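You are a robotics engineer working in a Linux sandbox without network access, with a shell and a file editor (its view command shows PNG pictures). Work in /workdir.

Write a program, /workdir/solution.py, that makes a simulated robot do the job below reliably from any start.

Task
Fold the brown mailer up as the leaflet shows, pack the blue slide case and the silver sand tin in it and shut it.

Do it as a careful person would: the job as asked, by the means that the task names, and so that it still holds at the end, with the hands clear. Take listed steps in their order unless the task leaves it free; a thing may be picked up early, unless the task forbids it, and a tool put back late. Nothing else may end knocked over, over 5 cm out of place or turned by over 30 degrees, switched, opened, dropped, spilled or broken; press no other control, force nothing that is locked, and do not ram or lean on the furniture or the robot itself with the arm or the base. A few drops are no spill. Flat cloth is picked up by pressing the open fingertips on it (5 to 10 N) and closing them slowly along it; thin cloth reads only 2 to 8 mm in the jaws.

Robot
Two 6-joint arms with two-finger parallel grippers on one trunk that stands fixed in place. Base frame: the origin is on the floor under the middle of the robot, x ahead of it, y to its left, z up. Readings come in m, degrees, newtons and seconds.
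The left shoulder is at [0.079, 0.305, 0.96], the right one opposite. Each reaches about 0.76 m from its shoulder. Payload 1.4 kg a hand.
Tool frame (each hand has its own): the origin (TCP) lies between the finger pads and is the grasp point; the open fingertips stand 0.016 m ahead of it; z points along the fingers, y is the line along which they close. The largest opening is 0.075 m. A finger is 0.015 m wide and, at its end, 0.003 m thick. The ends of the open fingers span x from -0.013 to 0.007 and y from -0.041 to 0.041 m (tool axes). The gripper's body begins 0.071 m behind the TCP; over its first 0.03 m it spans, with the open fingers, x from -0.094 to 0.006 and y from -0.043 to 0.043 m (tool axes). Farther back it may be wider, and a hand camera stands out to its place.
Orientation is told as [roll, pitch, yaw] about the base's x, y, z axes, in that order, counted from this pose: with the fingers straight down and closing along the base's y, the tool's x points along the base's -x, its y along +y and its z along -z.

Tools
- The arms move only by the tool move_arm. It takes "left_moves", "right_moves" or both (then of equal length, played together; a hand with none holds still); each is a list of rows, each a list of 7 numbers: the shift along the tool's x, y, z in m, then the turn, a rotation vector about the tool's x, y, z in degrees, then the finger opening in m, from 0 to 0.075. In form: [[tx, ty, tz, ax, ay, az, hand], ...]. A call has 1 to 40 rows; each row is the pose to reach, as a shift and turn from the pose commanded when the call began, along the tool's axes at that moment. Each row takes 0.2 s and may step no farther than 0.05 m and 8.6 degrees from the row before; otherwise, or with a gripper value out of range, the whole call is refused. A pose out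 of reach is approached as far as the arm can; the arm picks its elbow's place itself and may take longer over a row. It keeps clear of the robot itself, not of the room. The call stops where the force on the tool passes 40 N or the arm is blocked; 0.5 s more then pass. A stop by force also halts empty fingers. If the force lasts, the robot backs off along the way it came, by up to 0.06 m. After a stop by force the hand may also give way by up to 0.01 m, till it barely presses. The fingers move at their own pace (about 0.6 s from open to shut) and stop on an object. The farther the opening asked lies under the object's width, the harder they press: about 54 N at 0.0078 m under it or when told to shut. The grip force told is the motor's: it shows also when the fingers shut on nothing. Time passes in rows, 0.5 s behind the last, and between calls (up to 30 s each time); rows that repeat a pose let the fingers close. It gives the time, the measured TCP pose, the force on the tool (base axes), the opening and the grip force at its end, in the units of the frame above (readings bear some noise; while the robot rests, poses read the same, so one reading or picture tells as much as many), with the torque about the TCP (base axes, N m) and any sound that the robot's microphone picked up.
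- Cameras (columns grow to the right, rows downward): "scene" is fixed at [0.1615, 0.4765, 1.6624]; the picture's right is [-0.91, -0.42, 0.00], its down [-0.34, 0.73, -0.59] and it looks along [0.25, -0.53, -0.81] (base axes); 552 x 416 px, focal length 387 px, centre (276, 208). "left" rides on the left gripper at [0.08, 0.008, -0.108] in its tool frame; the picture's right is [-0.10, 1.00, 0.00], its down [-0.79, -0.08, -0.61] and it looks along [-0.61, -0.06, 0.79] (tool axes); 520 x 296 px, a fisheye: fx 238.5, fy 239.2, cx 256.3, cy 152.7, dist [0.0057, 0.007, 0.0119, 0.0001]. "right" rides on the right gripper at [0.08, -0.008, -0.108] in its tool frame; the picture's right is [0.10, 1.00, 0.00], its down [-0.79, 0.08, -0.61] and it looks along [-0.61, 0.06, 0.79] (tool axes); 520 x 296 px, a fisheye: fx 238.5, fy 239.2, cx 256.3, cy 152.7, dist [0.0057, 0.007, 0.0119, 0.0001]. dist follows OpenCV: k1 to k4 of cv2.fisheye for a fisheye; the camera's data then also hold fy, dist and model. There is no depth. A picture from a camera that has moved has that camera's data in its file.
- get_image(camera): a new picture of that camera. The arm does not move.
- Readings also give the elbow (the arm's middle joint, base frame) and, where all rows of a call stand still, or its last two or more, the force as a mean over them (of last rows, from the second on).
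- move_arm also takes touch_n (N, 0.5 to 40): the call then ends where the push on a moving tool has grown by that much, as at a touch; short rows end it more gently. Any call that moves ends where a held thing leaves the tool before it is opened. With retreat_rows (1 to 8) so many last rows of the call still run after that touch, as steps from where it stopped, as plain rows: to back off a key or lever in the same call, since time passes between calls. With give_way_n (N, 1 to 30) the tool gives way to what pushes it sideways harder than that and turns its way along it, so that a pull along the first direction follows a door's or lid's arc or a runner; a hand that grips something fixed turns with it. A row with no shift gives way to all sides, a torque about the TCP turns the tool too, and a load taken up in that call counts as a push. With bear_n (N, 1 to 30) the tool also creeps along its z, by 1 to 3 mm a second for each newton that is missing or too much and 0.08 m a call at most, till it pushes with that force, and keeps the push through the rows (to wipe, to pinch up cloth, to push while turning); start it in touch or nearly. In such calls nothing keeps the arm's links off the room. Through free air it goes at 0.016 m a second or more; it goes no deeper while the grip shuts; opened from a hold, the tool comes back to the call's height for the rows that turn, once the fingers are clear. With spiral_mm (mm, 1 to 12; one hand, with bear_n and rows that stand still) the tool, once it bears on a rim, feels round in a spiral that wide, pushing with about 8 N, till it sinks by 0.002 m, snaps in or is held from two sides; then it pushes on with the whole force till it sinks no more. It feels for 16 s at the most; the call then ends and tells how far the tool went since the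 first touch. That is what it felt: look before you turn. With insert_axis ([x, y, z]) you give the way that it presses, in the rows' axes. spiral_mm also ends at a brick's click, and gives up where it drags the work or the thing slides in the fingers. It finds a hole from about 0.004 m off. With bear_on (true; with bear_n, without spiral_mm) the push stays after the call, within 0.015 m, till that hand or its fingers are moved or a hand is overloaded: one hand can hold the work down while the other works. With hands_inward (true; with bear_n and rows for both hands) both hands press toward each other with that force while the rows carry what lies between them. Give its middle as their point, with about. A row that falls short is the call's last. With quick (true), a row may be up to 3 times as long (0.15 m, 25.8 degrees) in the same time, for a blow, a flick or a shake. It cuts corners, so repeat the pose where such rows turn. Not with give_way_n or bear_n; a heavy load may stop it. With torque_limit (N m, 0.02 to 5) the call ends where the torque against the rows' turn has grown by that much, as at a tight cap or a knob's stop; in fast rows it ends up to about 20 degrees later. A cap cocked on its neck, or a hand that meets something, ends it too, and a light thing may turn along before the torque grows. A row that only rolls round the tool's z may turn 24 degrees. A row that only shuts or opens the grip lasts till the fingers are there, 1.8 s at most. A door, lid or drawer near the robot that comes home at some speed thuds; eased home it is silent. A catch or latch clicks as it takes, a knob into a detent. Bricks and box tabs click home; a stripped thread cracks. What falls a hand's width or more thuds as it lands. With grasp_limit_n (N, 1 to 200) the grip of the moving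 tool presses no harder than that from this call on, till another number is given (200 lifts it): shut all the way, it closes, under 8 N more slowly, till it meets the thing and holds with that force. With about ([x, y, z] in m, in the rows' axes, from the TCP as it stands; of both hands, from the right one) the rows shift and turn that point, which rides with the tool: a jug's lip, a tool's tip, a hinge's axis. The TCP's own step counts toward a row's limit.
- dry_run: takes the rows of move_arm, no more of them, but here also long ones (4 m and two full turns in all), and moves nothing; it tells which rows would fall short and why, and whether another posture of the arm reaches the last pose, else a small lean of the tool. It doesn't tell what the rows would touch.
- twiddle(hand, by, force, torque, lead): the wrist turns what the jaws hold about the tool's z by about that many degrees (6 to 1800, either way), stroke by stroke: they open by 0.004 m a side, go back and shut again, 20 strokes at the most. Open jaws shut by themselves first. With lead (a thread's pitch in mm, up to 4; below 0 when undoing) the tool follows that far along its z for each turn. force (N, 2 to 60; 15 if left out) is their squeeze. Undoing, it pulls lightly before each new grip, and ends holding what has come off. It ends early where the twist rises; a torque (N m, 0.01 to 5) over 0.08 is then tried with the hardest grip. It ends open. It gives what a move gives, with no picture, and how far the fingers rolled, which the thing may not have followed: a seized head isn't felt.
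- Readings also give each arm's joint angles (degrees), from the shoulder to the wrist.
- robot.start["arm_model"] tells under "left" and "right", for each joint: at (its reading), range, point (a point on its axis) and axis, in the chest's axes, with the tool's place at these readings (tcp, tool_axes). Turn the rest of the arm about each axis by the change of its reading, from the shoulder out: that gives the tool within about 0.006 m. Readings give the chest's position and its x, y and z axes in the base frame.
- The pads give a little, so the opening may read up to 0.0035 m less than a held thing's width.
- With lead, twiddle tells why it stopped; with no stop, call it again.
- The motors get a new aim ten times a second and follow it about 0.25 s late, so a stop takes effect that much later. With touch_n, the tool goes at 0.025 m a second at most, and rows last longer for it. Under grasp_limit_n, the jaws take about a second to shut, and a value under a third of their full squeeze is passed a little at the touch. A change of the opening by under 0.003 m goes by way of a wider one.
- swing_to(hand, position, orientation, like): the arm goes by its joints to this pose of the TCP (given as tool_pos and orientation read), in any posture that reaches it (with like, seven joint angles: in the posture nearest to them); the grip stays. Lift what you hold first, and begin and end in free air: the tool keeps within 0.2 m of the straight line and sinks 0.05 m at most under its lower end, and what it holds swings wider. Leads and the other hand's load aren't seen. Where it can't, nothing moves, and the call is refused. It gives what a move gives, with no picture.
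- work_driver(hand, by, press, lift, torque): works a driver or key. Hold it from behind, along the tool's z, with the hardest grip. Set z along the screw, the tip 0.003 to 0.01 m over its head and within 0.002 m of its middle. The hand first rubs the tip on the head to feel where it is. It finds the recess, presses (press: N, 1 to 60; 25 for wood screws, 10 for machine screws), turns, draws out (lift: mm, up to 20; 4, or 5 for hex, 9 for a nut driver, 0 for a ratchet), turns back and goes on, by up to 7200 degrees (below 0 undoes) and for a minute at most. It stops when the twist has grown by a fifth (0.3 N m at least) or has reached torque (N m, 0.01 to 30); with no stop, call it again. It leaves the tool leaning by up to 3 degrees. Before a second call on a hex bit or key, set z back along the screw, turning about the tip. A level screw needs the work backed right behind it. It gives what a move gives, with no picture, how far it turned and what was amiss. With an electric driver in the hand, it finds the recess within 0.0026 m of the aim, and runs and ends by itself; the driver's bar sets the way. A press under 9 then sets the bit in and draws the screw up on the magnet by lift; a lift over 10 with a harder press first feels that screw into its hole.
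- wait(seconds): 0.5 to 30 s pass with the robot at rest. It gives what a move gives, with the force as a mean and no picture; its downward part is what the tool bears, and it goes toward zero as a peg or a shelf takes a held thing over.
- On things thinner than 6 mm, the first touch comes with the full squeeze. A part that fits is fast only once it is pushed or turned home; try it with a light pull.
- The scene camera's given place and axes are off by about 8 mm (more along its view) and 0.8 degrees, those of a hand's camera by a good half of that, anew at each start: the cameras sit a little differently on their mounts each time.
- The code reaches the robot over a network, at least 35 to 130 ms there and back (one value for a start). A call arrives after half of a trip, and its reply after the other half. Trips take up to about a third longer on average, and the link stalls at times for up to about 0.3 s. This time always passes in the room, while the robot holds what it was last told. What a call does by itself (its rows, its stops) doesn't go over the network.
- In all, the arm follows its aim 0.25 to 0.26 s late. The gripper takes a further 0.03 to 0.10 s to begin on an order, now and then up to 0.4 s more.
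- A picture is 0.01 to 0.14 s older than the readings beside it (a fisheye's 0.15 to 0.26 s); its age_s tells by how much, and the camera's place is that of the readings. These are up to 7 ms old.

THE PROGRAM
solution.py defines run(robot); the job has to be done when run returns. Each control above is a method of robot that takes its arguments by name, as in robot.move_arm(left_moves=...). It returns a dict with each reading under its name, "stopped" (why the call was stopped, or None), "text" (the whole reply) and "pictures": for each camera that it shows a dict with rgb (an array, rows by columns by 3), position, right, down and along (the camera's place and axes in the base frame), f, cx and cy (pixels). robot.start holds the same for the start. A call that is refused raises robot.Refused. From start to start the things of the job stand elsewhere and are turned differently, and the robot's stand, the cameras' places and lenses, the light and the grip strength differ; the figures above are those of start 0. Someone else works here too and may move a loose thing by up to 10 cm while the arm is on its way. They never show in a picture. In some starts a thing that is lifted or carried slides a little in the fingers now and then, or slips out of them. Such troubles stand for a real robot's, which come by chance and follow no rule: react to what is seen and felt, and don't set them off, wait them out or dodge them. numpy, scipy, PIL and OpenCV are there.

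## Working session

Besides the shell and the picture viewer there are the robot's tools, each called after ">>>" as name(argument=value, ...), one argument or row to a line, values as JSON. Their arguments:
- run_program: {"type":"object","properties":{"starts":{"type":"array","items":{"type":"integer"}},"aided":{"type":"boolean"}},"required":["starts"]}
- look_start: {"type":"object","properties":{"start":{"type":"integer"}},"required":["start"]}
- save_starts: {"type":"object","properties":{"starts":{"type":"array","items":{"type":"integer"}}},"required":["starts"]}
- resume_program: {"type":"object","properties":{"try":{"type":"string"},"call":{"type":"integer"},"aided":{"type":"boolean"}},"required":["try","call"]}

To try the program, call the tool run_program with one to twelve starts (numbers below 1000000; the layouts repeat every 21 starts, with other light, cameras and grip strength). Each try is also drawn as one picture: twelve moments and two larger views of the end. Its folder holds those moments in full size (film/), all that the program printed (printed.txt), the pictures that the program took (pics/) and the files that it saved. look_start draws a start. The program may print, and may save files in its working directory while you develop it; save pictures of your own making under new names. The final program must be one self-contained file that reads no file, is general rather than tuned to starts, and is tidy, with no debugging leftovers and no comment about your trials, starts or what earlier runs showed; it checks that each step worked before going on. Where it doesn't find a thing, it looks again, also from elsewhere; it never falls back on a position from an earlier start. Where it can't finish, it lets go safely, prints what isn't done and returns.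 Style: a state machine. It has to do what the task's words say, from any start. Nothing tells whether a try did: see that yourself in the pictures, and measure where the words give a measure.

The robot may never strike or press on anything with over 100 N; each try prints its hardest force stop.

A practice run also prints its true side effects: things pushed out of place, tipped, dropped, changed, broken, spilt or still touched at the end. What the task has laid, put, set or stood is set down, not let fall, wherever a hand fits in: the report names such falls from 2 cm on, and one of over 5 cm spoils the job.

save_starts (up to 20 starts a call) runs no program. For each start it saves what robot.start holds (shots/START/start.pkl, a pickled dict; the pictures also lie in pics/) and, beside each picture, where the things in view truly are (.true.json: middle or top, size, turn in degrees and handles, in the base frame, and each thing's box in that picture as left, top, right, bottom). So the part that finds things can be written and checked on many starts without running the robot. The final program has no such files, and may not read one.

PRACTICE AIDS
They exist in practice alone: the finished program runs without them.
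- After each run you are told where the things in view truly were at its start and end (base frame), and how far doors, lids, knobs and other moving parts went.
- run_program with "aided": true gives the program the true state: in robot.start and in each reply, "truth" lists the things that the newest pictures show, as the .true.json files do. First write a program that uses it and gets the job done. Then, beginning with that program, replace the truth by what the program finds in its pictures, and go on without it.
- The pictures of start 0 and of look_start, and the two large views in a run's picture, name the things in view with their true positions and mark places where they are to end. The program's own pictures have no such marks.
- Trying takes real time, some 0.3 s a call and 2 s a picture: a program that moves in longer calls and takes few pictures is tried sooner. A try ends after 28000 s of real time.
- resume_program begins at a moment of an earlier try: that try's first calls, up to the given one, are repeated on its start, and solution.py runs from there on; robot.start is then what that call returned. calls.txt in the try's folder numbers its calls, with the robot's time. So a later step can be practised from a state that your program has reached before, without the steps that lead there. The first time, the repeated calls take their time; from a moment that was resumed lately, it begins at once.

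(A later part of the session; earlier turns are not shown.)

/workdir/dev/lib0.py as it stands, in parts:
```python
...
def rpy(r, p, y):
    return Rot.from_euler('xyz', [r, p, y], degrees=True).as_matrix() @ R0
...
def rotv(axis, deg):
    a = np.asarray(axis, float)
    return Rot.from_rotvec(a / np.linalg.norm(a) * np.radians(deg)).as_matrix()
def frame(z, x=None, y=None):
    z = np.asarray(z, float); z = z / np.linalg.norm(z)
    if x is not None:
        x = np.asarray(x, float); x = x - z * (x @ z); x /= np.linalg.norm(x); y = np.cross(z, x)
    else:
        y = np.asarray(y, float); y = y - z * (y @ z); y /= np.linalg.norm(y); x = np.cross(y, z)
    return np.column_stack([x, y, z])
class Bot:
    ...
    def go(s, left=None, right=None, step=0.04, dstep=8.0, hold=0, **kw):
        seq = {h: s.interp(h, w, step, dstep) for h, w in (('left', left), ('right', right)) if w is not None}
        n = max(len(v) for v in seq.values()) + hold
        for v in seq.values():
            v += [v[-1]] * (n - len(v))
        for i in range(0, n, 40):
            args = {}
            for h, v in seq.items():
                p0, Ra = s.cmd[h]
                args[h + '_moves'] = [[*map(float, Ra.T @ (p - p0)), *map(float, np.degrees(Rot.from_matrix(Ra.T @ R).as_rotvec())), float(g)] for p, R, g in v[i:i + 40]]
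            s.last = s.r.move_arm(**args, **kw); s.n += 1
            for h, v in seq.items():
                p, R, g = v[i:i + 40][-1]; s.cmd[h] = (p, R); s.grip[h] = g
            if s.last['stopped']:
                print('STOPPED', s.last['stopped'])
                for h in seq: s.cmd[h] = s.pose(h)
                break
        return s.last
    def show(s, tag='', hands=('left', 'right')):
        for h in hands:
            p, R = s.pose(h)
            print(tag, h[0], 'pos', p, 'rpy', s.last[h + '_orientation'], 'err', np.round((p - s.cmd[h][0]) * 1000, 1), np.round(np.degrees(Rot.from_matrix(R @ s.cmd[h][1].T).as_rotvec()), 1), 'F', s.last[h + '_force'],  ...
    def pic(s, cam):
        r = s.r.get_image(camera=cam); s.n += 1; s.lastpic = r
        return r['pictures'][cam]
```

>>> run_program(
  starts=[14],
  aided=true,
)

```text
start 14: the program ran to its end; ended at 11 s after 13 calls; force stops 0; side effects: none; picture: runs/003_start14/film.png
truly, at the start (base frame, m): brown mailer middle [0.417, -0.004, 0.741], turned -84.0 degrees; blue slide case middle [0.497, 0.274, 0.749], turned 174.0 degrees; brown mailer inside top [0.421, -0.004, 0.743], turned -84.0 degrees; silver sand tin middle [0.624, -0.222, 0.749], turned -44.0 degrees; brown mailer right inner wall middle [0.437, -0.192, 0.741], turned to 0.0 degrees (shut 90.0, open 0.0); brown mailer left inner wall middle [0.397, 0.184, 0.741], turned to 0.0 degrees (shut 90.0, open 0.0); brown mailer right wall top middle [0.434, -0.158, 0.741], turned to 0.0 degrees (shut 90.0, open 0.0); brown mailer left wall top middle [0.4, 0.15, 0.741], turned to 0.0 degrees (shut 90.0, open 0.0); brown mailer right front ear middle [0.345, -0.122, 0.741], turned to -0.0 degrees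 (shut 90.0, open 0.0)
truly, at the end (base frame, m): brown mailer middle [0.417, -0.004, 0.741], turned -84.0 degrees; blue slide case middle [0.497, 0.274, 0.749], turned 174.0 degrees; brown mailer inside top [0.421, -0.004, 0.743], turned -84.0 degrees; silver sand tin middle [0.624, -0.222, 0.749], turned -44.0 degrees; brown mailer right inner wall middle [0.437, -0.192, 0.741], turned to 0.0 degrees (shut 90.0, open 0.0); brown mailer right wall top middle [0.434, -0.158, 0.741], turned to 0.0 degrees (shut 90.0, open 0.0); brown mailer right front ear middle [0.345, -0.122, 0.741], turned to -0.0 degrees (shut 90.0, open 0.0); brown mailer right outer wall middle [0.43, -0.124, 0.741], turned to -0.0 degrees (shut 90.0, open 0.0); brown mailer right back ear middle [0.512, -0.103, 0.741], turned to 0.0 degrees (shut 90.0, open 0.0); brown mailer front wall middle [0.332, -0.014, 0.741], turned to 0.0 degrees (shut 90.0, open 0.0); brown mailer left inner wall middle [0.397, 0.184, 0.741], turned to 0.0 degrees (shut 90.0, open 0.0); brown mailer left wall top middle [0.4, 0.15, 0.741], turned to 0.0 degrees (shut 90.0, open 0.0); brown mailer left outer wall middle [0.404, 0.115, 0.741], turned to -0.0 degrees (shut 90.0, open 0.0); brown mailer right lid wing middle [0.596, -0.086, 0.741], turned to 0.0 degrees (shut 90.0, open 0.0); brown mailer left front ear middle [0.322, 0.095, 0.741], turned to -0.0 degrees (shut 90.0, open 0.0); brown mailer back wall middle [0.502, 0.005, 0.741], turned to -0.0 degrees (shut 90.0, open 0.0)
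truly, parts that move: brown mailer right inner wall turns from 90 (shut) to 0 (open) degrees: 0 at the start, 0 to 0 on the way, 0 at the end; brown mailer left inner wall turns from 90 (shut) to 0 (open) degrees: 0 at the start, 0 to 0 on the way, 0 at the end; brown mailer right wall top turns from 90 (shut) to 0 (open) degrees: 0 at the start, 0 to 0 on the way, 0 at the end; brown mailer left wall top turns from 90 (shut) to 0 (open) degrees: 0 at the start, 0 to 0 on the way, 0 at the end; brown mailer right front ear turns from 90 (shut) to 0 (open) degrees: -0 at the start, -0 to -0 on the way, -0 at the end; brown mailer right outer wall turns from 90 (shut) to 0 (open) degrees: -0 at the start, -0 to -0 on the way, -0 at the end; brown mailer right back ear turns from 90 (shut) to 0 (open) degrees: 0 at the start, 0 to 0 on the way, 0 at the end; brown mailer front wall turns from 90 (shut) to 0 (open) degrees: 0 at the start, 0 to 0 on the way, 0 at the end
5, -0.4] w 0.0752
time: 1.5
left_tool_pos: [0.3044, 0.4225, 1.0306]
left_orientation: [0.3, -0.1, -0.1]
left_force: [0.4, 0.3, -1.0]
left_moment: [-0.02, -0.01, 0.04]
left_grip_width: 0.0748
left_grasp_force: 0.0
left_joint angles: [-22.9, 10.0, 0.0, 82.1, 87.7, 90.2, -23.0]
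left_elbow: [0.1183, 0.3261, 1.2212]
left hand out of reach, approached as far as the arm can: row 5 (row 5: joint 4 at its end (1 is at the shoulder); short by 0.029 m and 0.0 degrees)
right_tool_pos: [0.3868, -0.3296, 0.9743]
right_orientation: [-0.3, -0.2, -0.1]
right_force: [-4.5, -0.2, -0.5]
right_moment: [0.05, 0.0, 0.05]
right_grip_width: 0.0752
right_grasp_force: 0.0
right_joint angles: [-4.4, 22.0, 0.0, 79.5, 78.2, 90.3, -4.3]
right_elbow: [0.1764, -0.3095, 1.2035]
left joints allow a turn about the tool's z of: [100.0, -150.0]
right joints allow a turn about the tool's z of: [130.0, -120.0]
chest position: [-0.0001, 0.0, 0.9601]
chest axes: [[1.0, 0.0, 0.0], [0.0, 1.0, 0.0], [0.0, 0.0, 1.0]]
dict_keys(['stopped', 'text', 'time', 'left_tool_pos', 'left_orientation', 'left_force', 'left_moment', 'left_grip_width', 'left_grasp_force', 'left_joint angles', 'left_elbow', 'left hand out of reach, approached as far as the arm can', 'right_tool_pos', 'right_orientation', 'right_force', 'right_moment', 'right_grip_width', 'right_grasp_force', 'right_joint angles', 'right_elbow', "left joints allow a turn about the tool's z of", "right joints allow a turn about the tool's z of", 'chest position', 'chest axes', 'truth', 'pictures'])
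[]
a l pos [0.3044 0.4225 1.0306] rpy [0.3, -0.1, -0.1] err [  4.4  22.5 -19.4] [ 0.3 -0.1 -0.1] F [0.4, 0.3, -1.0] w 0.0748
a r pos [ 0.3868 -0.3296  0.9743] rpy [-0.3, -0.2, -0.1] err [ -63.2 -229.6  -25.7] [-0.3 -0.2 -0.1] F [-4.5, -0.2, -0.5] w 0.0752
taken
dict_keys(['stopped', 'text', 'taken', 'truth', 'pictures'])
b r pos [ 0.4853 -0.2788  0.9714] rpy [-0.2, -30.0, 0.3] err [ -64.7 -228.8  -28.6] [-0.2 -0.   0.2] F [2.9, 0.5, 1.3] w 0.0752
b r pos [ 0.5548 -0.278   0.9436] rpy [-0.4, -35.1, 0.3] err [ -65.2 -228.   -26.4] [-0.3 -0.1  0.1] F [-3.8, -0.4, -0.7] w 0.0752
b r pos [ 0.5562 -0.3483  0.944 ] rpy [-0.7, -35.3, 0.3] err [ -63.8 -228.3  -26. ] [-0.6 -0.3 -0.1] F [-4.3, 0.5, -0.3] w 0.0752
b r pos [ 0.3352 -0.2499  0.903 ] rpy [-0.5, 19.7, 0.0] err [ -64.8 -229.9  -27. ] [-0.5 -0.3  0.2] F [-2.1, -0.7, -0.7] w 0.0752
b r pos [ 0.2952 -0.3802  0.8344] rpy [-0.4, 24.7, -0.5] err [ -64.8 -230.2  -25.6] [-0.4 -0.3 -0.3] F [-0.9, -0.2, 0.7] w 0.0752
```

```bash
cd /workdir; ls runs/003_start14 runs/003_start14/pics; cat runs/003_start14/calls.txt | cut -c1-200; head -c 600 runs/003_start14/printed.txt
```

```text
runs/003_start14:
calls.txt
film
film.png
pics
printed.txt
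solution.py

runs/003_start14/pics:
000_left.json
000_left.png
000_right.json
000_right.png
000_scene.json
000_scene.png
002_right.json
002_right.png
004_right.json
004_right.png
006_right.json
006_right.png
009_right.json
009_right.png
011_right.json
011_right.png
013_right.json
013_right.png
014_scene.json
014_scene.png
1 1.5 s move_arm
2 1.6 s get_image
3 3.4 s move_arm
4 3.4 s get_image
5 4.8 s move_arm
6 4.8 s get_image
7 6.2 s move_arm
8 6.2 s get_image
9 8.6 s move_arm
10 8.6 s get_image
11 10.4 s move_arm
12 10.4 s get_image
13 10.5 s get_image
[{'name': 'brown mailer', 'centre': [0.417, -0.004, 0.741], 'size': [0.176, 0.108, 0.003], 'yaw': -84.0, 'tilt': 0, 'foot_top_z': [0.74, 0.743]}, {'name': 'blue slide case', 'centre': [0.497, 0.274, 0.749], 'size': [0.081, 0.037, 0.019], 'yaw': 174.0, 'tilt': 0, 'foot_top_z': [0.74, 0.759]}, {'name': 'brown mailer inside', 'top': [0.421, -0.004, 0.743], 'size': [0.132, 0.081], 'yaw': -84.0}, {'name': 'silver sand tin', 'centre': [0.624, -0.222, 0.749], 'size': [0.054, 0.054, 0.018], 'yaw': -44.0, 'tilt': 0, 'foot_top_z': [0.74, 0.758]}, {'name': 'brown mailer right inner wall', 'centre': [0.43
```

View /workdir/runs/003_start14/film.png

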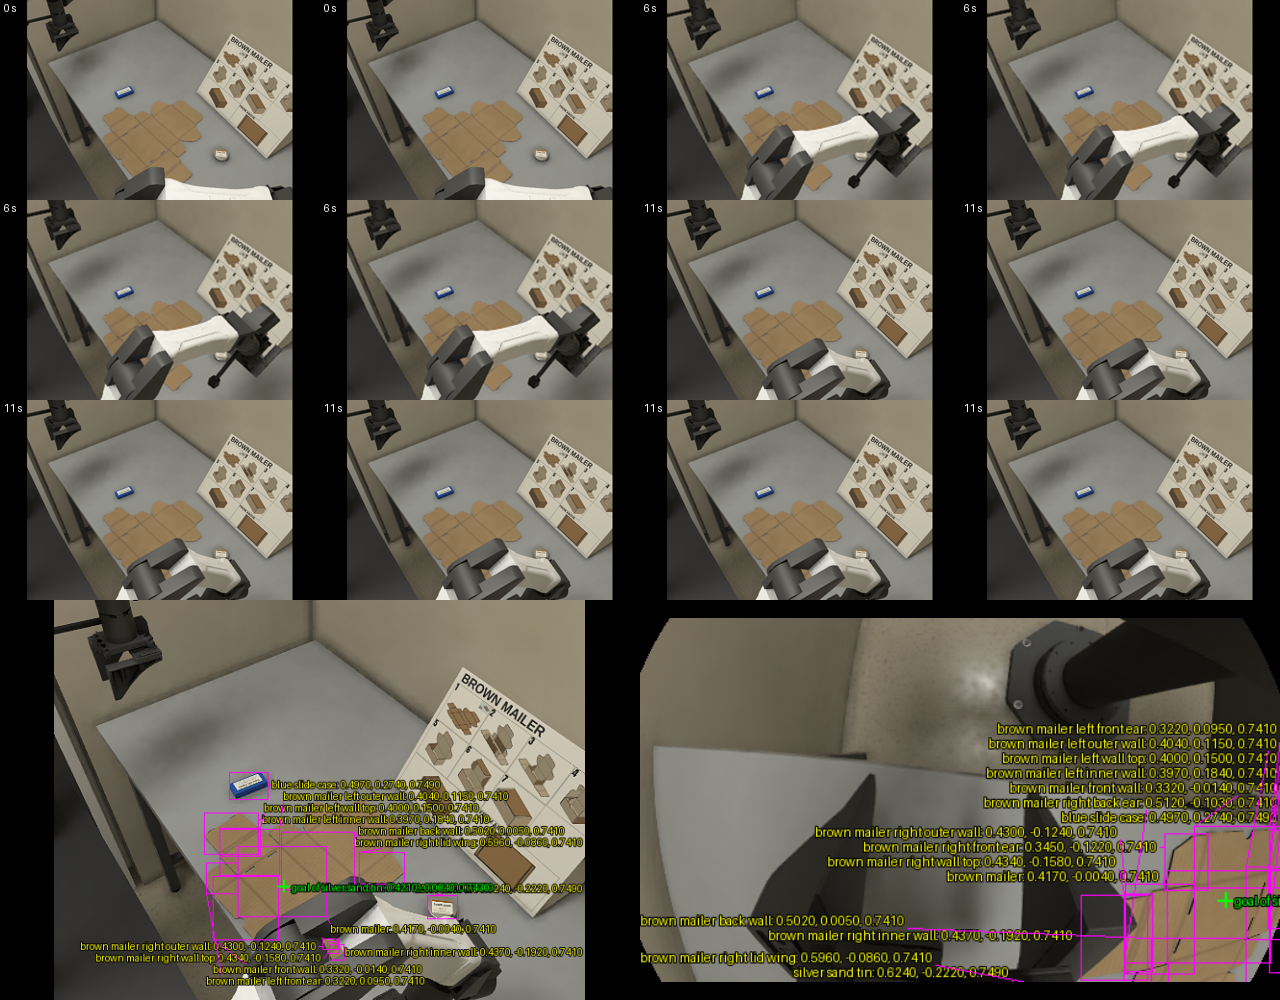

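```bash
cd /workdir/dev && cat > kin.py <<'E'
import pickle,numpy as np
from lib0 import *
for s in [0,1,5,9]:
  d=pickle.load(open(f'../shots/{s}/start.pkl','rb'))
  for h in ('left','right'):
    m=d['arm_model'][h]; P=np.array(m['point']); A=np.array(m['axis']); T=np.array(m['tcp']); X=np.array(m['tool_axes'])
    # intersection J5,J6
    a,b=A[5],A[6]; t=np.linalg.lstsq(np.c_[a,-b],P[6]-P[5],rcond=None)[0]; W=P[5]+a*t[0]
    u=P[3]-P[1]; f=P[4]-P[3]; rad=P[1]-P[0]; rad[2]=0; r=np.linalg.norm(rad); rad/=r
    au=np.degrees(np.arctan2(u@rad,u[2])); af=np.degrees(np.arctan2(f@rad,f[2])); w=W-P[4]; aw=np.degrees(np.arctan2(w@rad,w[2]))
    q=m['at']
    print(h,'W in tool',X@(W-T),'r',round(r,4),'L',np.linalg.norm(u).round(4),np.linalg.norm(f).round(4),np.linalg.norm(w).round(4),'offs',round(au-q[1],2),round(af-q[1]-q[3],2),round(aw-q[1]-q[3]-q[4],2), 'j6ax',X@A[6], P[0], d['chest position'])
E
python3 kin.py
```

```text
left W in tool [-0.044  -0.0001 -0.1663] r 0.02 L 0.264 0.2522 0.074 offs 0.01 -13.76 -360.01 j6ax [ 0.     -0.     -1.0001] [ 0.06    0.3    -0.0409] [0.0, -0.0, 0.96]
right W in tool [-0.0441  0.     -0.1663] r 0.02 L 0.264 0.2522 0.074 offs -0.0 -13.76 -0.08 j6ax [-0.      0.0001  1.0001] [ 0.06   -0.3    -0.0409] [0.0, -0.0, 0.96]
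left W in tool [-0.044  -0.     -0.1663] r 0.02 L 0.264 0.2523 0.0739 offs 0.0 -13.75 -360.01 j6ax [-0.  0. -1.] [ 0.06    0.3    -0.0409] [-0.0001, -0.0002, 0.96]
right W in tool [-0.0441  0.0001 -0.1663] r 0.02 L 0.264 0.2522 0.074 offs 0.0 -13.75 -0.02 j6ax [-0. -0.  1.] [ 0.06   -0.3    -0.0409] [-0.0001, -0.0002, 0.96]
left W in tool [-0.044  -0.     -0.1662] r 0.02 L 0.2641 0.2523 0.074 offs 0.01 -13.74 0.03 j6ax [ 0.     -0.     -1.0001] [ 0.06    0.3    -0.0409] [-0.0002, 0.0, 0.9599]
right W in tool [-0.044  -0.0001 -0.1664] r 0.02 L 0.264 0.2523 0.0739 offs 0.01 -13.74 -359.94 j6ax [-0. -0.  1.] [ 0.06   -0.3    -0.0409] [-0.0002, 0.0, 0.9599]
left W in tool [-0.044   0.     -0.1663] r 0.02 L 0.264 0.2522 0.0739 offs -0.01 -13.77 -0.02 j6ax [ 0. -0. -1.] [ 0.06    0.3    -0.0409] [-0.0001, 0.0001, 0.96]
right W in tool [-0.0441  0.     -0.1663] r 0.02 L 0.264 0.2522 0.0739 offs 0.01 -13.75 -0.03 j6ax [-0.     -0.      0.9999] [ 0.06   -0.3    -0.0409] [-0.0001, 0.0001, 0.96]
```

```bash
cd /workdir/dev && cat > kin.py <<'E'
LIM = np.array([[-148, 173], [-88, 118], [2, 175], [-88, 88], [2, 178], [-118, 118]], float)
MIR = np.diag([1.0, -1.0, 1.0])
WRIST = np.array([-0.044, 0, -0.1663])
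def ik(h, p, R):
    """joint angles (deg) or None, margin (deg)"""
    if h == 'left':
        p, R = MIR @ p, MIR @ R @ MIR
    w = p + R @ WRIST - [0.06, -0.3, 0.96]
    q1 = np.arctan2(w[1], w[0]); e = np.array([np.cos(q1), np.sin(q1), 0]); n = np.array([-e[1], e[0], 0])
    z = R[:, 2]
    q5 = np.arcsin(np.clip(-z @ n, -1, 1)); a = np.arctan2(z @ e, z[2])
    if a < 0: a += 2 * np.pi
    r = w @ e - 0.02 - 0.074 * np.sin(a); hgt = w[2] - 0.074 * np.cos(a)
    d = np.hypot(r, hgt); c = (d * d - 0.264 ** 2 - 0.2522 ** 2) / (2 * 0.264 * 0.2522)
    if abs(c) > 1: return None, -(d - 0.5162) * 1000
    b = np.arccos(c)
    q2 = np.arctan2(r, hgt) - np.arctan2(0.2522 * np.sin(b), 0.264 + 0.2522 * np.cos(b))
    q3 = b + np.radians(13.75); q4 = a - q2 - q3
    x0 = np.cos(a) * e - np.sin(a) * np.array([0, 0, 1.0])
    q6 = np.arctan2(np.cross(x0, R[:, 0]) @ z, x0 @ R[:, 0])
    q = np.degrees([q1, q2, q3, q4, q5 + np.pi / 2, q6])
    return q, min(np.min(q - LIM[:, 0]), np.min(LIM[:, 1] - q), np.degrees(b))
def fk(h, q, full=False):
    q1, q2, q3, q4, q5, q6 = np.radians(q)
    e = np.array([np.cos(q1), np.sin(q1), 0]); up = np.array([0, 0, 1.0])
    d = lambda a: np.sin(a) * e + np.cos(a) * up
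    S = np.array([0.06, -0.3, 0.96]) + 0.02 * e; E = S + 0.264 * d(q2); J = E + 0.2522 * d(q2 + q3 - np.radians(13.75))
    a = q2 + q3 + q4; W = J + 0.074 * d(a); x0 = d(a + np.pi / 2)
    z = Rot.from_rotvec(x0 * (q5 - np.pi / 2)).apply(d(a)); x = Rot.from_rotvec(z * q6).apply(x0)
    R = np.column_stack([x, np.cross(z, x), z]); p = W - R @ WRIST
    pts = np.array([S, E, J, W])
    if h == 'left': p, R, pts = MIR @ p, MIR @ R @ MIR, pts @ MIR
    return (p, R, pts) if full else (p, R)
E
python3 - <<'E'
exec(open('lib0.py').read()); exec(open('kin.py').read())
for s in [0,1,5]:
  d=pickle.load(open(f'../shots/{s}/start.pkl','rb'))
  for h in ('left','right'):
    p,R=np.array(d[h+'_tool_pos']),rpy(*d[h+'_orientation']); q,m=ik(h,p,R); print(q.round(1),d[h+'_joint angles'],fk(h,q)[0]-p)
for p, R in [([0.45, -0.1, 1.0], rpy(0, 0, 0)),([0.55, -0.05, 1.0], rpy(0, -30, 0)), ([0.62, -0.05, 0.97], rpy(0, -35, 0)), ([0.62, -0.12, 0.97], rpy(0, -35, 0)),([0.40, -0.02, 0.93], rpy(0, 20, 0)), ([0.36, -0.15, 0.86], rpy(0, 25, 0))]:
    print(ik('right',np.array(p),R))
E
python3 - <<'E'
s=open('/workdir/dev/lib0.py').read()
s=s.replace("""            if s.last['stopped']:
                print('STOPPED', s.last['stopped'])""","""            short = [k + ': ' + str(v) for k, v in s.last.items() if 'out of reach' in k]
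            if s.last['stopped'] or short:
                print('STOPPED', s.last['stopped'], short)""")
open('/workdir/dev/lib0.py','w').write(s)
E
cat > e1.py <<'E'
def run(robot):
    b = Bot(robot)
    b.show('start')
    for p, R in [([0.45, -0.1, 0.98], rpy(0, -10, 0)), ([0.55, -0.0, 1.0], rpy(0, -30, 0)), ([0.64, 0.06, 1.0], rpy(0, -55, 0)), ([0.64, -0.08, 1.0], rpy(0, -55, 0)),([0.45, -0.02, 0.9], rpy(0, 0, 0)), ([0.36, -0.05, 0.86], rpy(0, 15, 0))]:
        b.go(right=[(p, R)], hold=2); b.show('b', ['right']); b.pic('right')
    # look at the left gripper from the right hand
    Rr = frame([0.0, 0.8, 0.6], x=[0, -0.6, 0.8])
    b.go(right=[([0.36, -0.15, 0.95], rpy(0,0,0))])
    b.go(right=[([0.40, -0.06, 0.95], rpy(53,0,0) @ rotv([0,0,1],-90))], hold=2); b.show('b', ['right'])
    for R in [rpy(0, 0, 0), rpy(0, 0, 90), rpy(0,0,-90), rpy(0,0,-45)]:
        b.go(left=[([0.40, 0.12, 0.87], R)], hold=2); b.show('l', ['left']); b.pic('right'); b.pic('scene')
E
cat lib0.py kin.py e1.py > ../solution.py; python3 - <<'E'
exec(open('lib0.py').read()); exec(open('kin.py').read())
R=rpy(53,0,0) @ rotv([0,0,1],-90); print(R, ik('right',np.array([0.40, -0.06, 0.95]),R))
R=rpy(53,0,0) @ rotv([0,0,1],90); print(R, ik('right',np.array([0.40, -0.06, 0.95]),R))
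for R in [rpy(0, 0, 0), rpy(0, 0, 90), rpy(0,0,-90), rpy(0,0,-45)]: print(ik('left',np.array([0.40, 0.12, 0.87]),R))
E
```

```text
[-13.6   6.9 104.3  68.7  90.5 -13.5] [-13.6, 6.9, 0.0, 104.4, 68.7, 90.5, -13.5] [ 0.  0. -0.]
[-54.2   3.2  90.9  85.6  90.5 -53.9] [-54.2, 3.2, 0.0, 91.0, 85.6, 90.5, -53.9] [0. 0. 0.]
[28.3 11.9 81.1 87.  90.1 28.1] [28.3, 11.9, 0.0, 81.1, 87.1, 90.1, 28.1] [-0.  0. -0.]
[44.3 17.9 79.4 82.6 90.  44.3] [44.3, 17.9, 0.0, 79.4, 82.6, 90.0, 44.3] [-0.  0.  0.]
[-17.9   6.2 104.5  69.2  90.4 -17.7] [-17.8, 6.2, 0.0, 104.5, 69.2, 90.4, -17.7] [-0. -0. -0.]
[10.8  6.2 96.3 77.4 89.8 10.7] [10.9, 6.2, 0.0, 96.4, 77.4, 89.8, 10.8] [-0.  0. -0.]
(None, np.float64(-20.651419294783537))
(None, np.float64(-15.773184342727786))
(None, np.float64(-36.209869160854666))
(None, np.float64(-9.676450743963283))
(None, np.float64(-36.360573600784484))
(array([20.0881, 50.4614, 68.9668, 84.2223, 81.6538, 18.3376]), np.float64(3.7777146879965073))
[[-0.     -1.      0.    ]
 [-0.6018  0.      0.7986]
 [-0.7986  0.     -0.6018]] (array([ 21.4617,  15.1119, 103.1228,  35.867 ,  41.9901, -56.8453]), np.float64(39.990116864445035))
[[-0.      1.      0.    ]
 [ 0.6018  0.      0.7986]
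 [ 0.7986  0.     -0.6018]] (array([ 13.3534,  19.4149, 113.6018,  29.9435,  39.0093, 111.5257]), np.float64(6.474253843299465))
(array([25.1148, 37.0892, 80.4922, 62.4186, 90.    , 25.1148]), np.float64(25.581356050504546))
(array([ 21.8014,  24.7217,  99.8152,  55.463 ,  90.    , 111.8014]), np.float64(6.198590513648199))
(array([ 33.3778,  33.3056,  86.6391,  60.0553,  90.    , -56.6222]), np.float64(27.94468748689828))
(array([ 29.634 ,  37.7494,  79.3998,  62.8507,  90.    , -15.366 ]), np.float64(25.1492653663598))
```

```bash
cd /workdir/dev && cat > e1.py <<'E'
VIEWS=[([0.42, -0.1, 0.95], rpy(0, -10, 0)), ([0.60, -0.03, 0.97], rpy(0, -45, 0)), ([0.66, -0.02, 0.96], rpy(0, -55, 0)), ([0.66, -0.12, 0.96], rpy(0, -55, 0)),([0.50, -0.02, 0.9], rpy(0, -25, 0)), ([0.42, -0.10, 0.82], rpy(0, -20, 0)), ([0.60, -0.05, 0.84], rpy(0, -30, 0))]
def run(robot):
    b = Bot(robot)
    b.show('start')
    for p, R in VIEWS:
        b.go(right=[(p, R)], hold=2); b.show('b', ['right']); b.pic('right')
    b.go(right=[([0.36, -0.15, 0.95], rpy(0,0,0))])
    b.go(right=[([0.40, -0.02, 0.90], rpy(53,0,0) @ rotv([0,0,1],-90))], hold=2); b.show('b', ['right'])
    for R in [rpy(0, 0, 0), rpy(0, 0, 90), rpy(0,0,-90), rpy(0,0,-45)]:
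        b.go(left=[([0.40, 0.14, 0.85], R)], hold=2); b.show('l', ['left']); b.pic('right'); b.pic('scene')
E
cat lib0.py kin.py e1.py > ../solution.py; python3 - <<'E'
exec(open('../solution.py').read())
for p,R in VIEWS: print(ik('right',np.array(p),R))
R=rpy(53,0,0) @ rotv([0,0,1],-90); print(R, ik('right',np.array([0.40, -0.02, 0.90]),R))
E
```

```text
(array([28.1072, 32.3353, 68.8073, 70.0168, 94.6926, 27.7442]), np.float64(17.9831728492683))
(array([ 30.7671,  54.543 ,  35.0491,  49.7369, 111.2059,  22.8297]), np.float64(21.299107006300265))
(None, np.float64(-1.2510498480955423))
(array([ 20.2081,  45.9367,  59.6124,  21.1788, 106.437 ,  11.9216]), np.float64(45.86244436716878))
(array([ 34.3565,  48.3899,  54.6643,  55.8912, 103.7981,  31.7804]), np.float64(32.108753672686944))
(array([ 30.1396,  31.1398, 102.0749,  29.3132,  99.8885,  28.6164]), np.float64(58.68680735116868))
(array([ 26.7982,  71.1169,  26.6339,  54.9852, 103.0278,  23.6258]), np.float64(12.883883904207556))
[[-0.     -1.      0.    ]
 [-0.6018  0.      0.7986]
 [-0.7986  0.     -0.6018]] (array([ 27.0572,  21.1922, 107.8057,  19.8849,  44.6652, -49.6774]), np.float64(42.66517849731217))
```

>>> run_program(
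  starts=[14],
)

```text
start 14: the program ran to its end; ended at 35 s after 28 calls; force stops 0; side effects: none; picture: runs/004_start14/film.png
truly, at the start (base frame, m): brown mailer middle [0.417, -0.004, 0.741], turned -84.0 degrees; blue slide case middle [0.497, 0.274, 0.749], turned 174.0 degrees; brown mailer inside top [0.421, -0.004, 0.743], turned -84.0 degrees; silver sand tin middle [0.624, -0.222, 0.749], turned -44.0 degrees; brown mailer right inner wall middle [0.437, -0.192, 0.741], turned to 0.0 degrees (shut 90.0, open 0.0); brown mailer left inner wall middle [0.397, 0.184, 0.741], turned to 0.0 degrees (shut 90.0, open 0.0); brown mailer right wall top middle [0.434, -0.158, 0.741], turned to 0.0 degrees (shut 90.0, open 0.0); brown mailer left wall top middle [0.4, 0.15, 0.741], turned to 0.0 degrees (shut 90.0, open 0.0); brown mailer right front ear middle [0.345, -0.122, 0.741], turned to -0.0 degrees (shut 90.0, open 0.0)
truly, at the end (base frame, m): brown mailer middle [0.417, -0.004, 0.741], turned -84.0 degrees; blue slide case middle [0.497, 0.274, 0.749], turned 174.0 degrees; brown mailer inside top [0.421, -0.004, 0.743], turned -84.0 degrees; silver sand tin middle [0.624, -0.222, 0.749], turned -44.0 degrees; brown mailer left wall top middle [0.4, 0.15, 0.741], turned to 0.0 degrees (shut 90.0, open 0.0); brown mailer left outer wall middle [0.404, 0.115, 0.741], turned to -0.0 degrees (shut 90.0, open 0.0); brown mailer left inner wall middle [0.397, 0.184, 0.741], turned to 0.0 degrees (shut 90.0, open 0.0); brown mailer left back ear middle [0.489, 0.113, 0.741], turned to 0.0 degrees (shut 90.0, open 0.0); brown mailer left front ear middle [0.322, 0.095, 0.741], turned to -0.0 degrees (shut 90.0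, open 0.0); brown mailer front wall middle [0.332, -0.014, 0.741], turned to 0.0 degrees (shut 90.0, open 0.0); brown mailer back wall middle [0.502, 0.005, 0.741], turned to -0.0 degrees (shut 90.0, open 0.0); brown mailer right outer wall middle [0.43, -0.124, 0.741], turned to -0.0 degrees (shut 90.0, open 0.0); brown mailer right front ear middle [0.345, -0.122, 0.741], turned to -0.0 degrees (shut 90.0, open 0.0); brown mailer right back ear middle [0.512, -0.103, 0.741], turned to 0.0 degrees (shut 90.0, open 0.0); brown mailer right wall top middle [0.434, -0.158, 0.741], turned to 0.0 degrees (shut 90.0, open 0.0); brown mailer left lid wing middle [0.575, 0.114, 0.741], turned to 0.0 degrees (shut 90.0, open 0.0)
truly, parts that move: brown mailer right inner wall turns from 90 (shut) to 0 (open) degrees: 0 at the start, 0 to 0 on the way, 0 at the end; brown mailer left inner wall turns from 90 (shut) to 0 (open) degrees: 0 at the start, 0 to 0 on the way, 0 at the end; brown mailer right wall top turns from 90 (shut) to 0 (open) degrees: 0 at the start, 0 to 0 on the way, 0 at the end; brown mailer left wall top turns from 90 (shut) to 0 (open) degrees: 0 at the start, 0 to 0 on the way, 0 at the end; brown mailer right front ear turns from 90 (shut) to 0 (open) degrees: -0 at the start, -0 to -0 on the way, -0 at the end; brown mailer right outer wall turns from 90 (shut) to 0 (open) degrees: -0 at the start, -0 to -0 on the way, -0 at the end; brown mailer right back ear turns from 90 (shut) to 0 (open) degrees: 0 at the start, 0 to 0 on the way, 0 at the end; brown mailer front wall turns from 90 (shut) to 0 (open) degrees: 0 at the start, 0 to 0 on the way, 0 at the end
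start l pos [0.3234 0.5282 0.9523] rpy [0.4, 0.0, 0.0] err [0. 0. 0.] [0. 0. 0.] F [-0.8, 0.3, 0.7] w 0.0748
start r pos [ 0.331  -0.5205  0.9511] rpy [-0.5, 0.0, -0.1] err [0. 0. 0.] [0. 0. 0.] F [-0.8, 0.5, -0.4] w 0.0752
b r pos [ 0.421  -0.0998  0.95  ] rpy [0.1, -10.0, 0.2] err [1.  0.2 0. ] [0.1 0.  0.2] F [0.9, 0.6, 1.7] w 0.0752
b r pos [ 0.6012 -0.0309  0.9678] rpy [0.0, -44.8, -0.2] err [ 1.2 -0.9 -2.2] [ 0.   0.2 -0.2] F [-3.2, -2.7, -2.4] w 0.0752
b r pos [ 0.6596 -0.0204  0.9604] rpy [0.6, -55.3, -0.6] err [-0.4 -0.4  0.4] [ 0.3 -0.3 -0.1] F [2.2, 2.7, -0.5] w 0.0752
b r pos [ 0.6587 -0.12    0.9574] rpy [-0.4, -54.4, 0.0] err [-1.3  0.  -2.6] [-0.2  0.6 -0.3] F [9.6, 4.2, 1.8] w 0.0752
b r pos [ 0.5006 -0.0189  0.9007] rpy [0.1, -25.2, 0.1] err [0.6 1.1 0.7] [ 0.1 -0.2  0.1] F [-4.0, -2.9, -1.1] w 0.0752
b r pos [ 0.4199 -0.0999  0.8196] rpy [-0.1, -20.1, -0.2] err [-0.1  0.1 -0.4] [-0.1 -0.1 -0.2] F [2.0, 1.4, -0.5] w 0.0752
b r pos [ 0.6042 -0.047   0.8445] rpy [0.8, -31.3, -0.5] err [4.2 3.  4.5] [ 0.7 -1.3 -0.1] F [-9.1, -5.1, 0.4] w 0.0752
b r pos [ 0.4    -0.0207  0.8995] rpy [0.0, -52.9, 89.7] err [ 0.  -0.7 -0.5] [-0.1  0.  -0.3] F [0.2, -0.5, 1.1] w 0.0752
l l pos [0.4006 0.1386 0.8509] rpy [-0.3, -0.2, -0.1] err [ 0.6 -1.4  0.9] [-0.3 -0.2 -0.1] F [-3.5, 1.1, 0.5] w 0.0748
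l l pos [0.4005 0.1401 0.8492] rpy [0.2, 0.0, 89.9] err [ 0.5  0.1 -0.8] [ 0.   0.2 -0.1] F [3.6, -0.6, -0.7] w 0.0748
l l pos [0.4001 0.1412 0.849 ] rpy [-0.4, 0.2, -89.5] err [ 0.1  1.2 -1. ] [0.2 0.4 0.5] F [3.3, -1.8, 0.4] w 0.0748
l l pos [0.4013 0.1399 0.8498] rpy [0.1, -0.4, -45.3] err [ 1.3 -0.1 -0.2] [-0.2 -0.4 -0.3] F [1.7, -1.3, -0.1] w 0.0748
```

```bash
cd /workdir; cat > dev/sheet.py <<'E'
#!/usr/bin/env python3
"""sheet.py out cols scale files...   (right/left pictures are turned by 180 deg with -r)"""
import sys
from PIL import Image, ImageDraw
a=sys.argv[1:]; rot='-r' in a; a=[x for x in a if x!='-r']
out,cols,sc=a[0],int(a[1]),float(a[2]); fs=a[3:]
ims=[]
for f in fs:
    im=Image.open(f).convert('RGB')
    if rot and ('right' in f or 'left' in f): im=im.rotate(180)
    im=im.resize((int(im.width*sc),int(im.height*sc)),Image.LANCZOS); ImageDraw.Draw(im).text((3,3),f.split('/')[-1],fill=(255,255,0)); ims.append(im)
w=max(i.width for i in ims); rows=[ims[i:i+cols] for i in range(0,len(ims),cols)]
H=sum(max(i.height for i in r) for r in rows); W=Image.new('RGB',(w*min(cols,len(ims)),H)); y=0
for r in rows:
    for k,i in enumerate(r): W.paste(i,(k*w,y))
    y+=max(i.height for i in r)
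W.save(out)
E
ls runs/004_start14/pics/*.png | xargs -n1 basename | tr '\n' ' '; cd runs/004_start14/pics; python3 /workdir/dev/sheet.py /workdir/pics/a.png 2 1.6 -r $(ls *_right.png | sed -n '2,7p')
```

```text
000_left.png 000_right.png 000_scene.png 002_right.png 005_right.png 007_right.png 009_right.png 012_right.png 014_right.png 016_right.png 022_right.png 023_scene.png 025_right.png 026_scene.png 029_right.png 030_scene.png 032_right.png 033_scene.png 
```

View /workdir/pics/a.png

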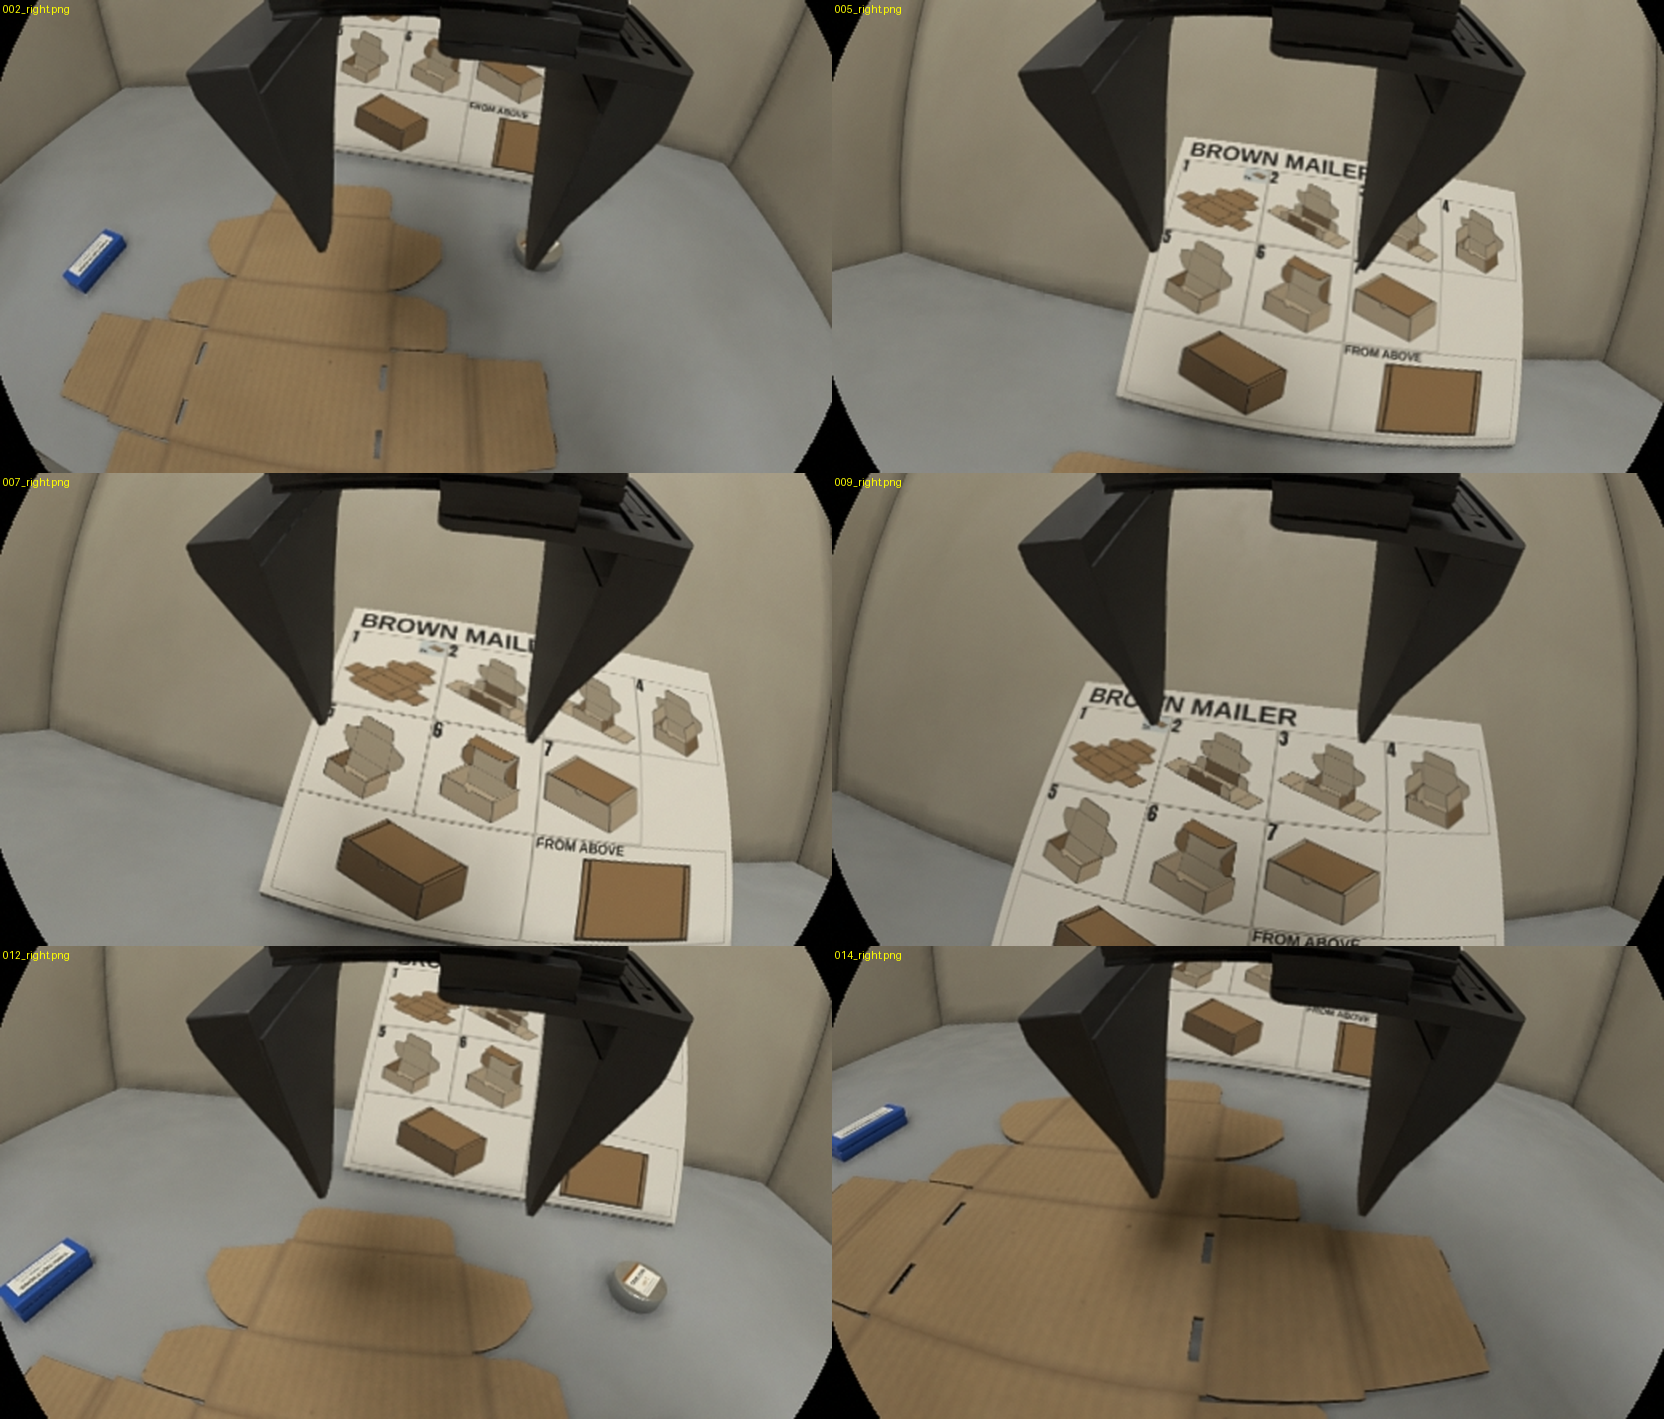

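```bash
cd /workdir/runs/004_start14/pics; python3 /workdir/dev/sheet.py /workdir/pics/a.png 2 1.6 -r 022_right.png 025_right.png 029_right.png 032_right.png; python3 - <<'E'
from PIL import Image
a=Image.open('/workdir/pics/a.png'); W=Image.new('RGB',(a.width,a.height+416)); W.paste(a,(0,0))
for i,f in enumerate(['023','026','030']): W.paste(Image.open(f+'_scene.png').crop((0,0,276,208)).resize((552,416),Image.LANCZOS),(i*552,a.height))
W.save('/workdir/pics/a.png')
E
```

```text
(no output)
```

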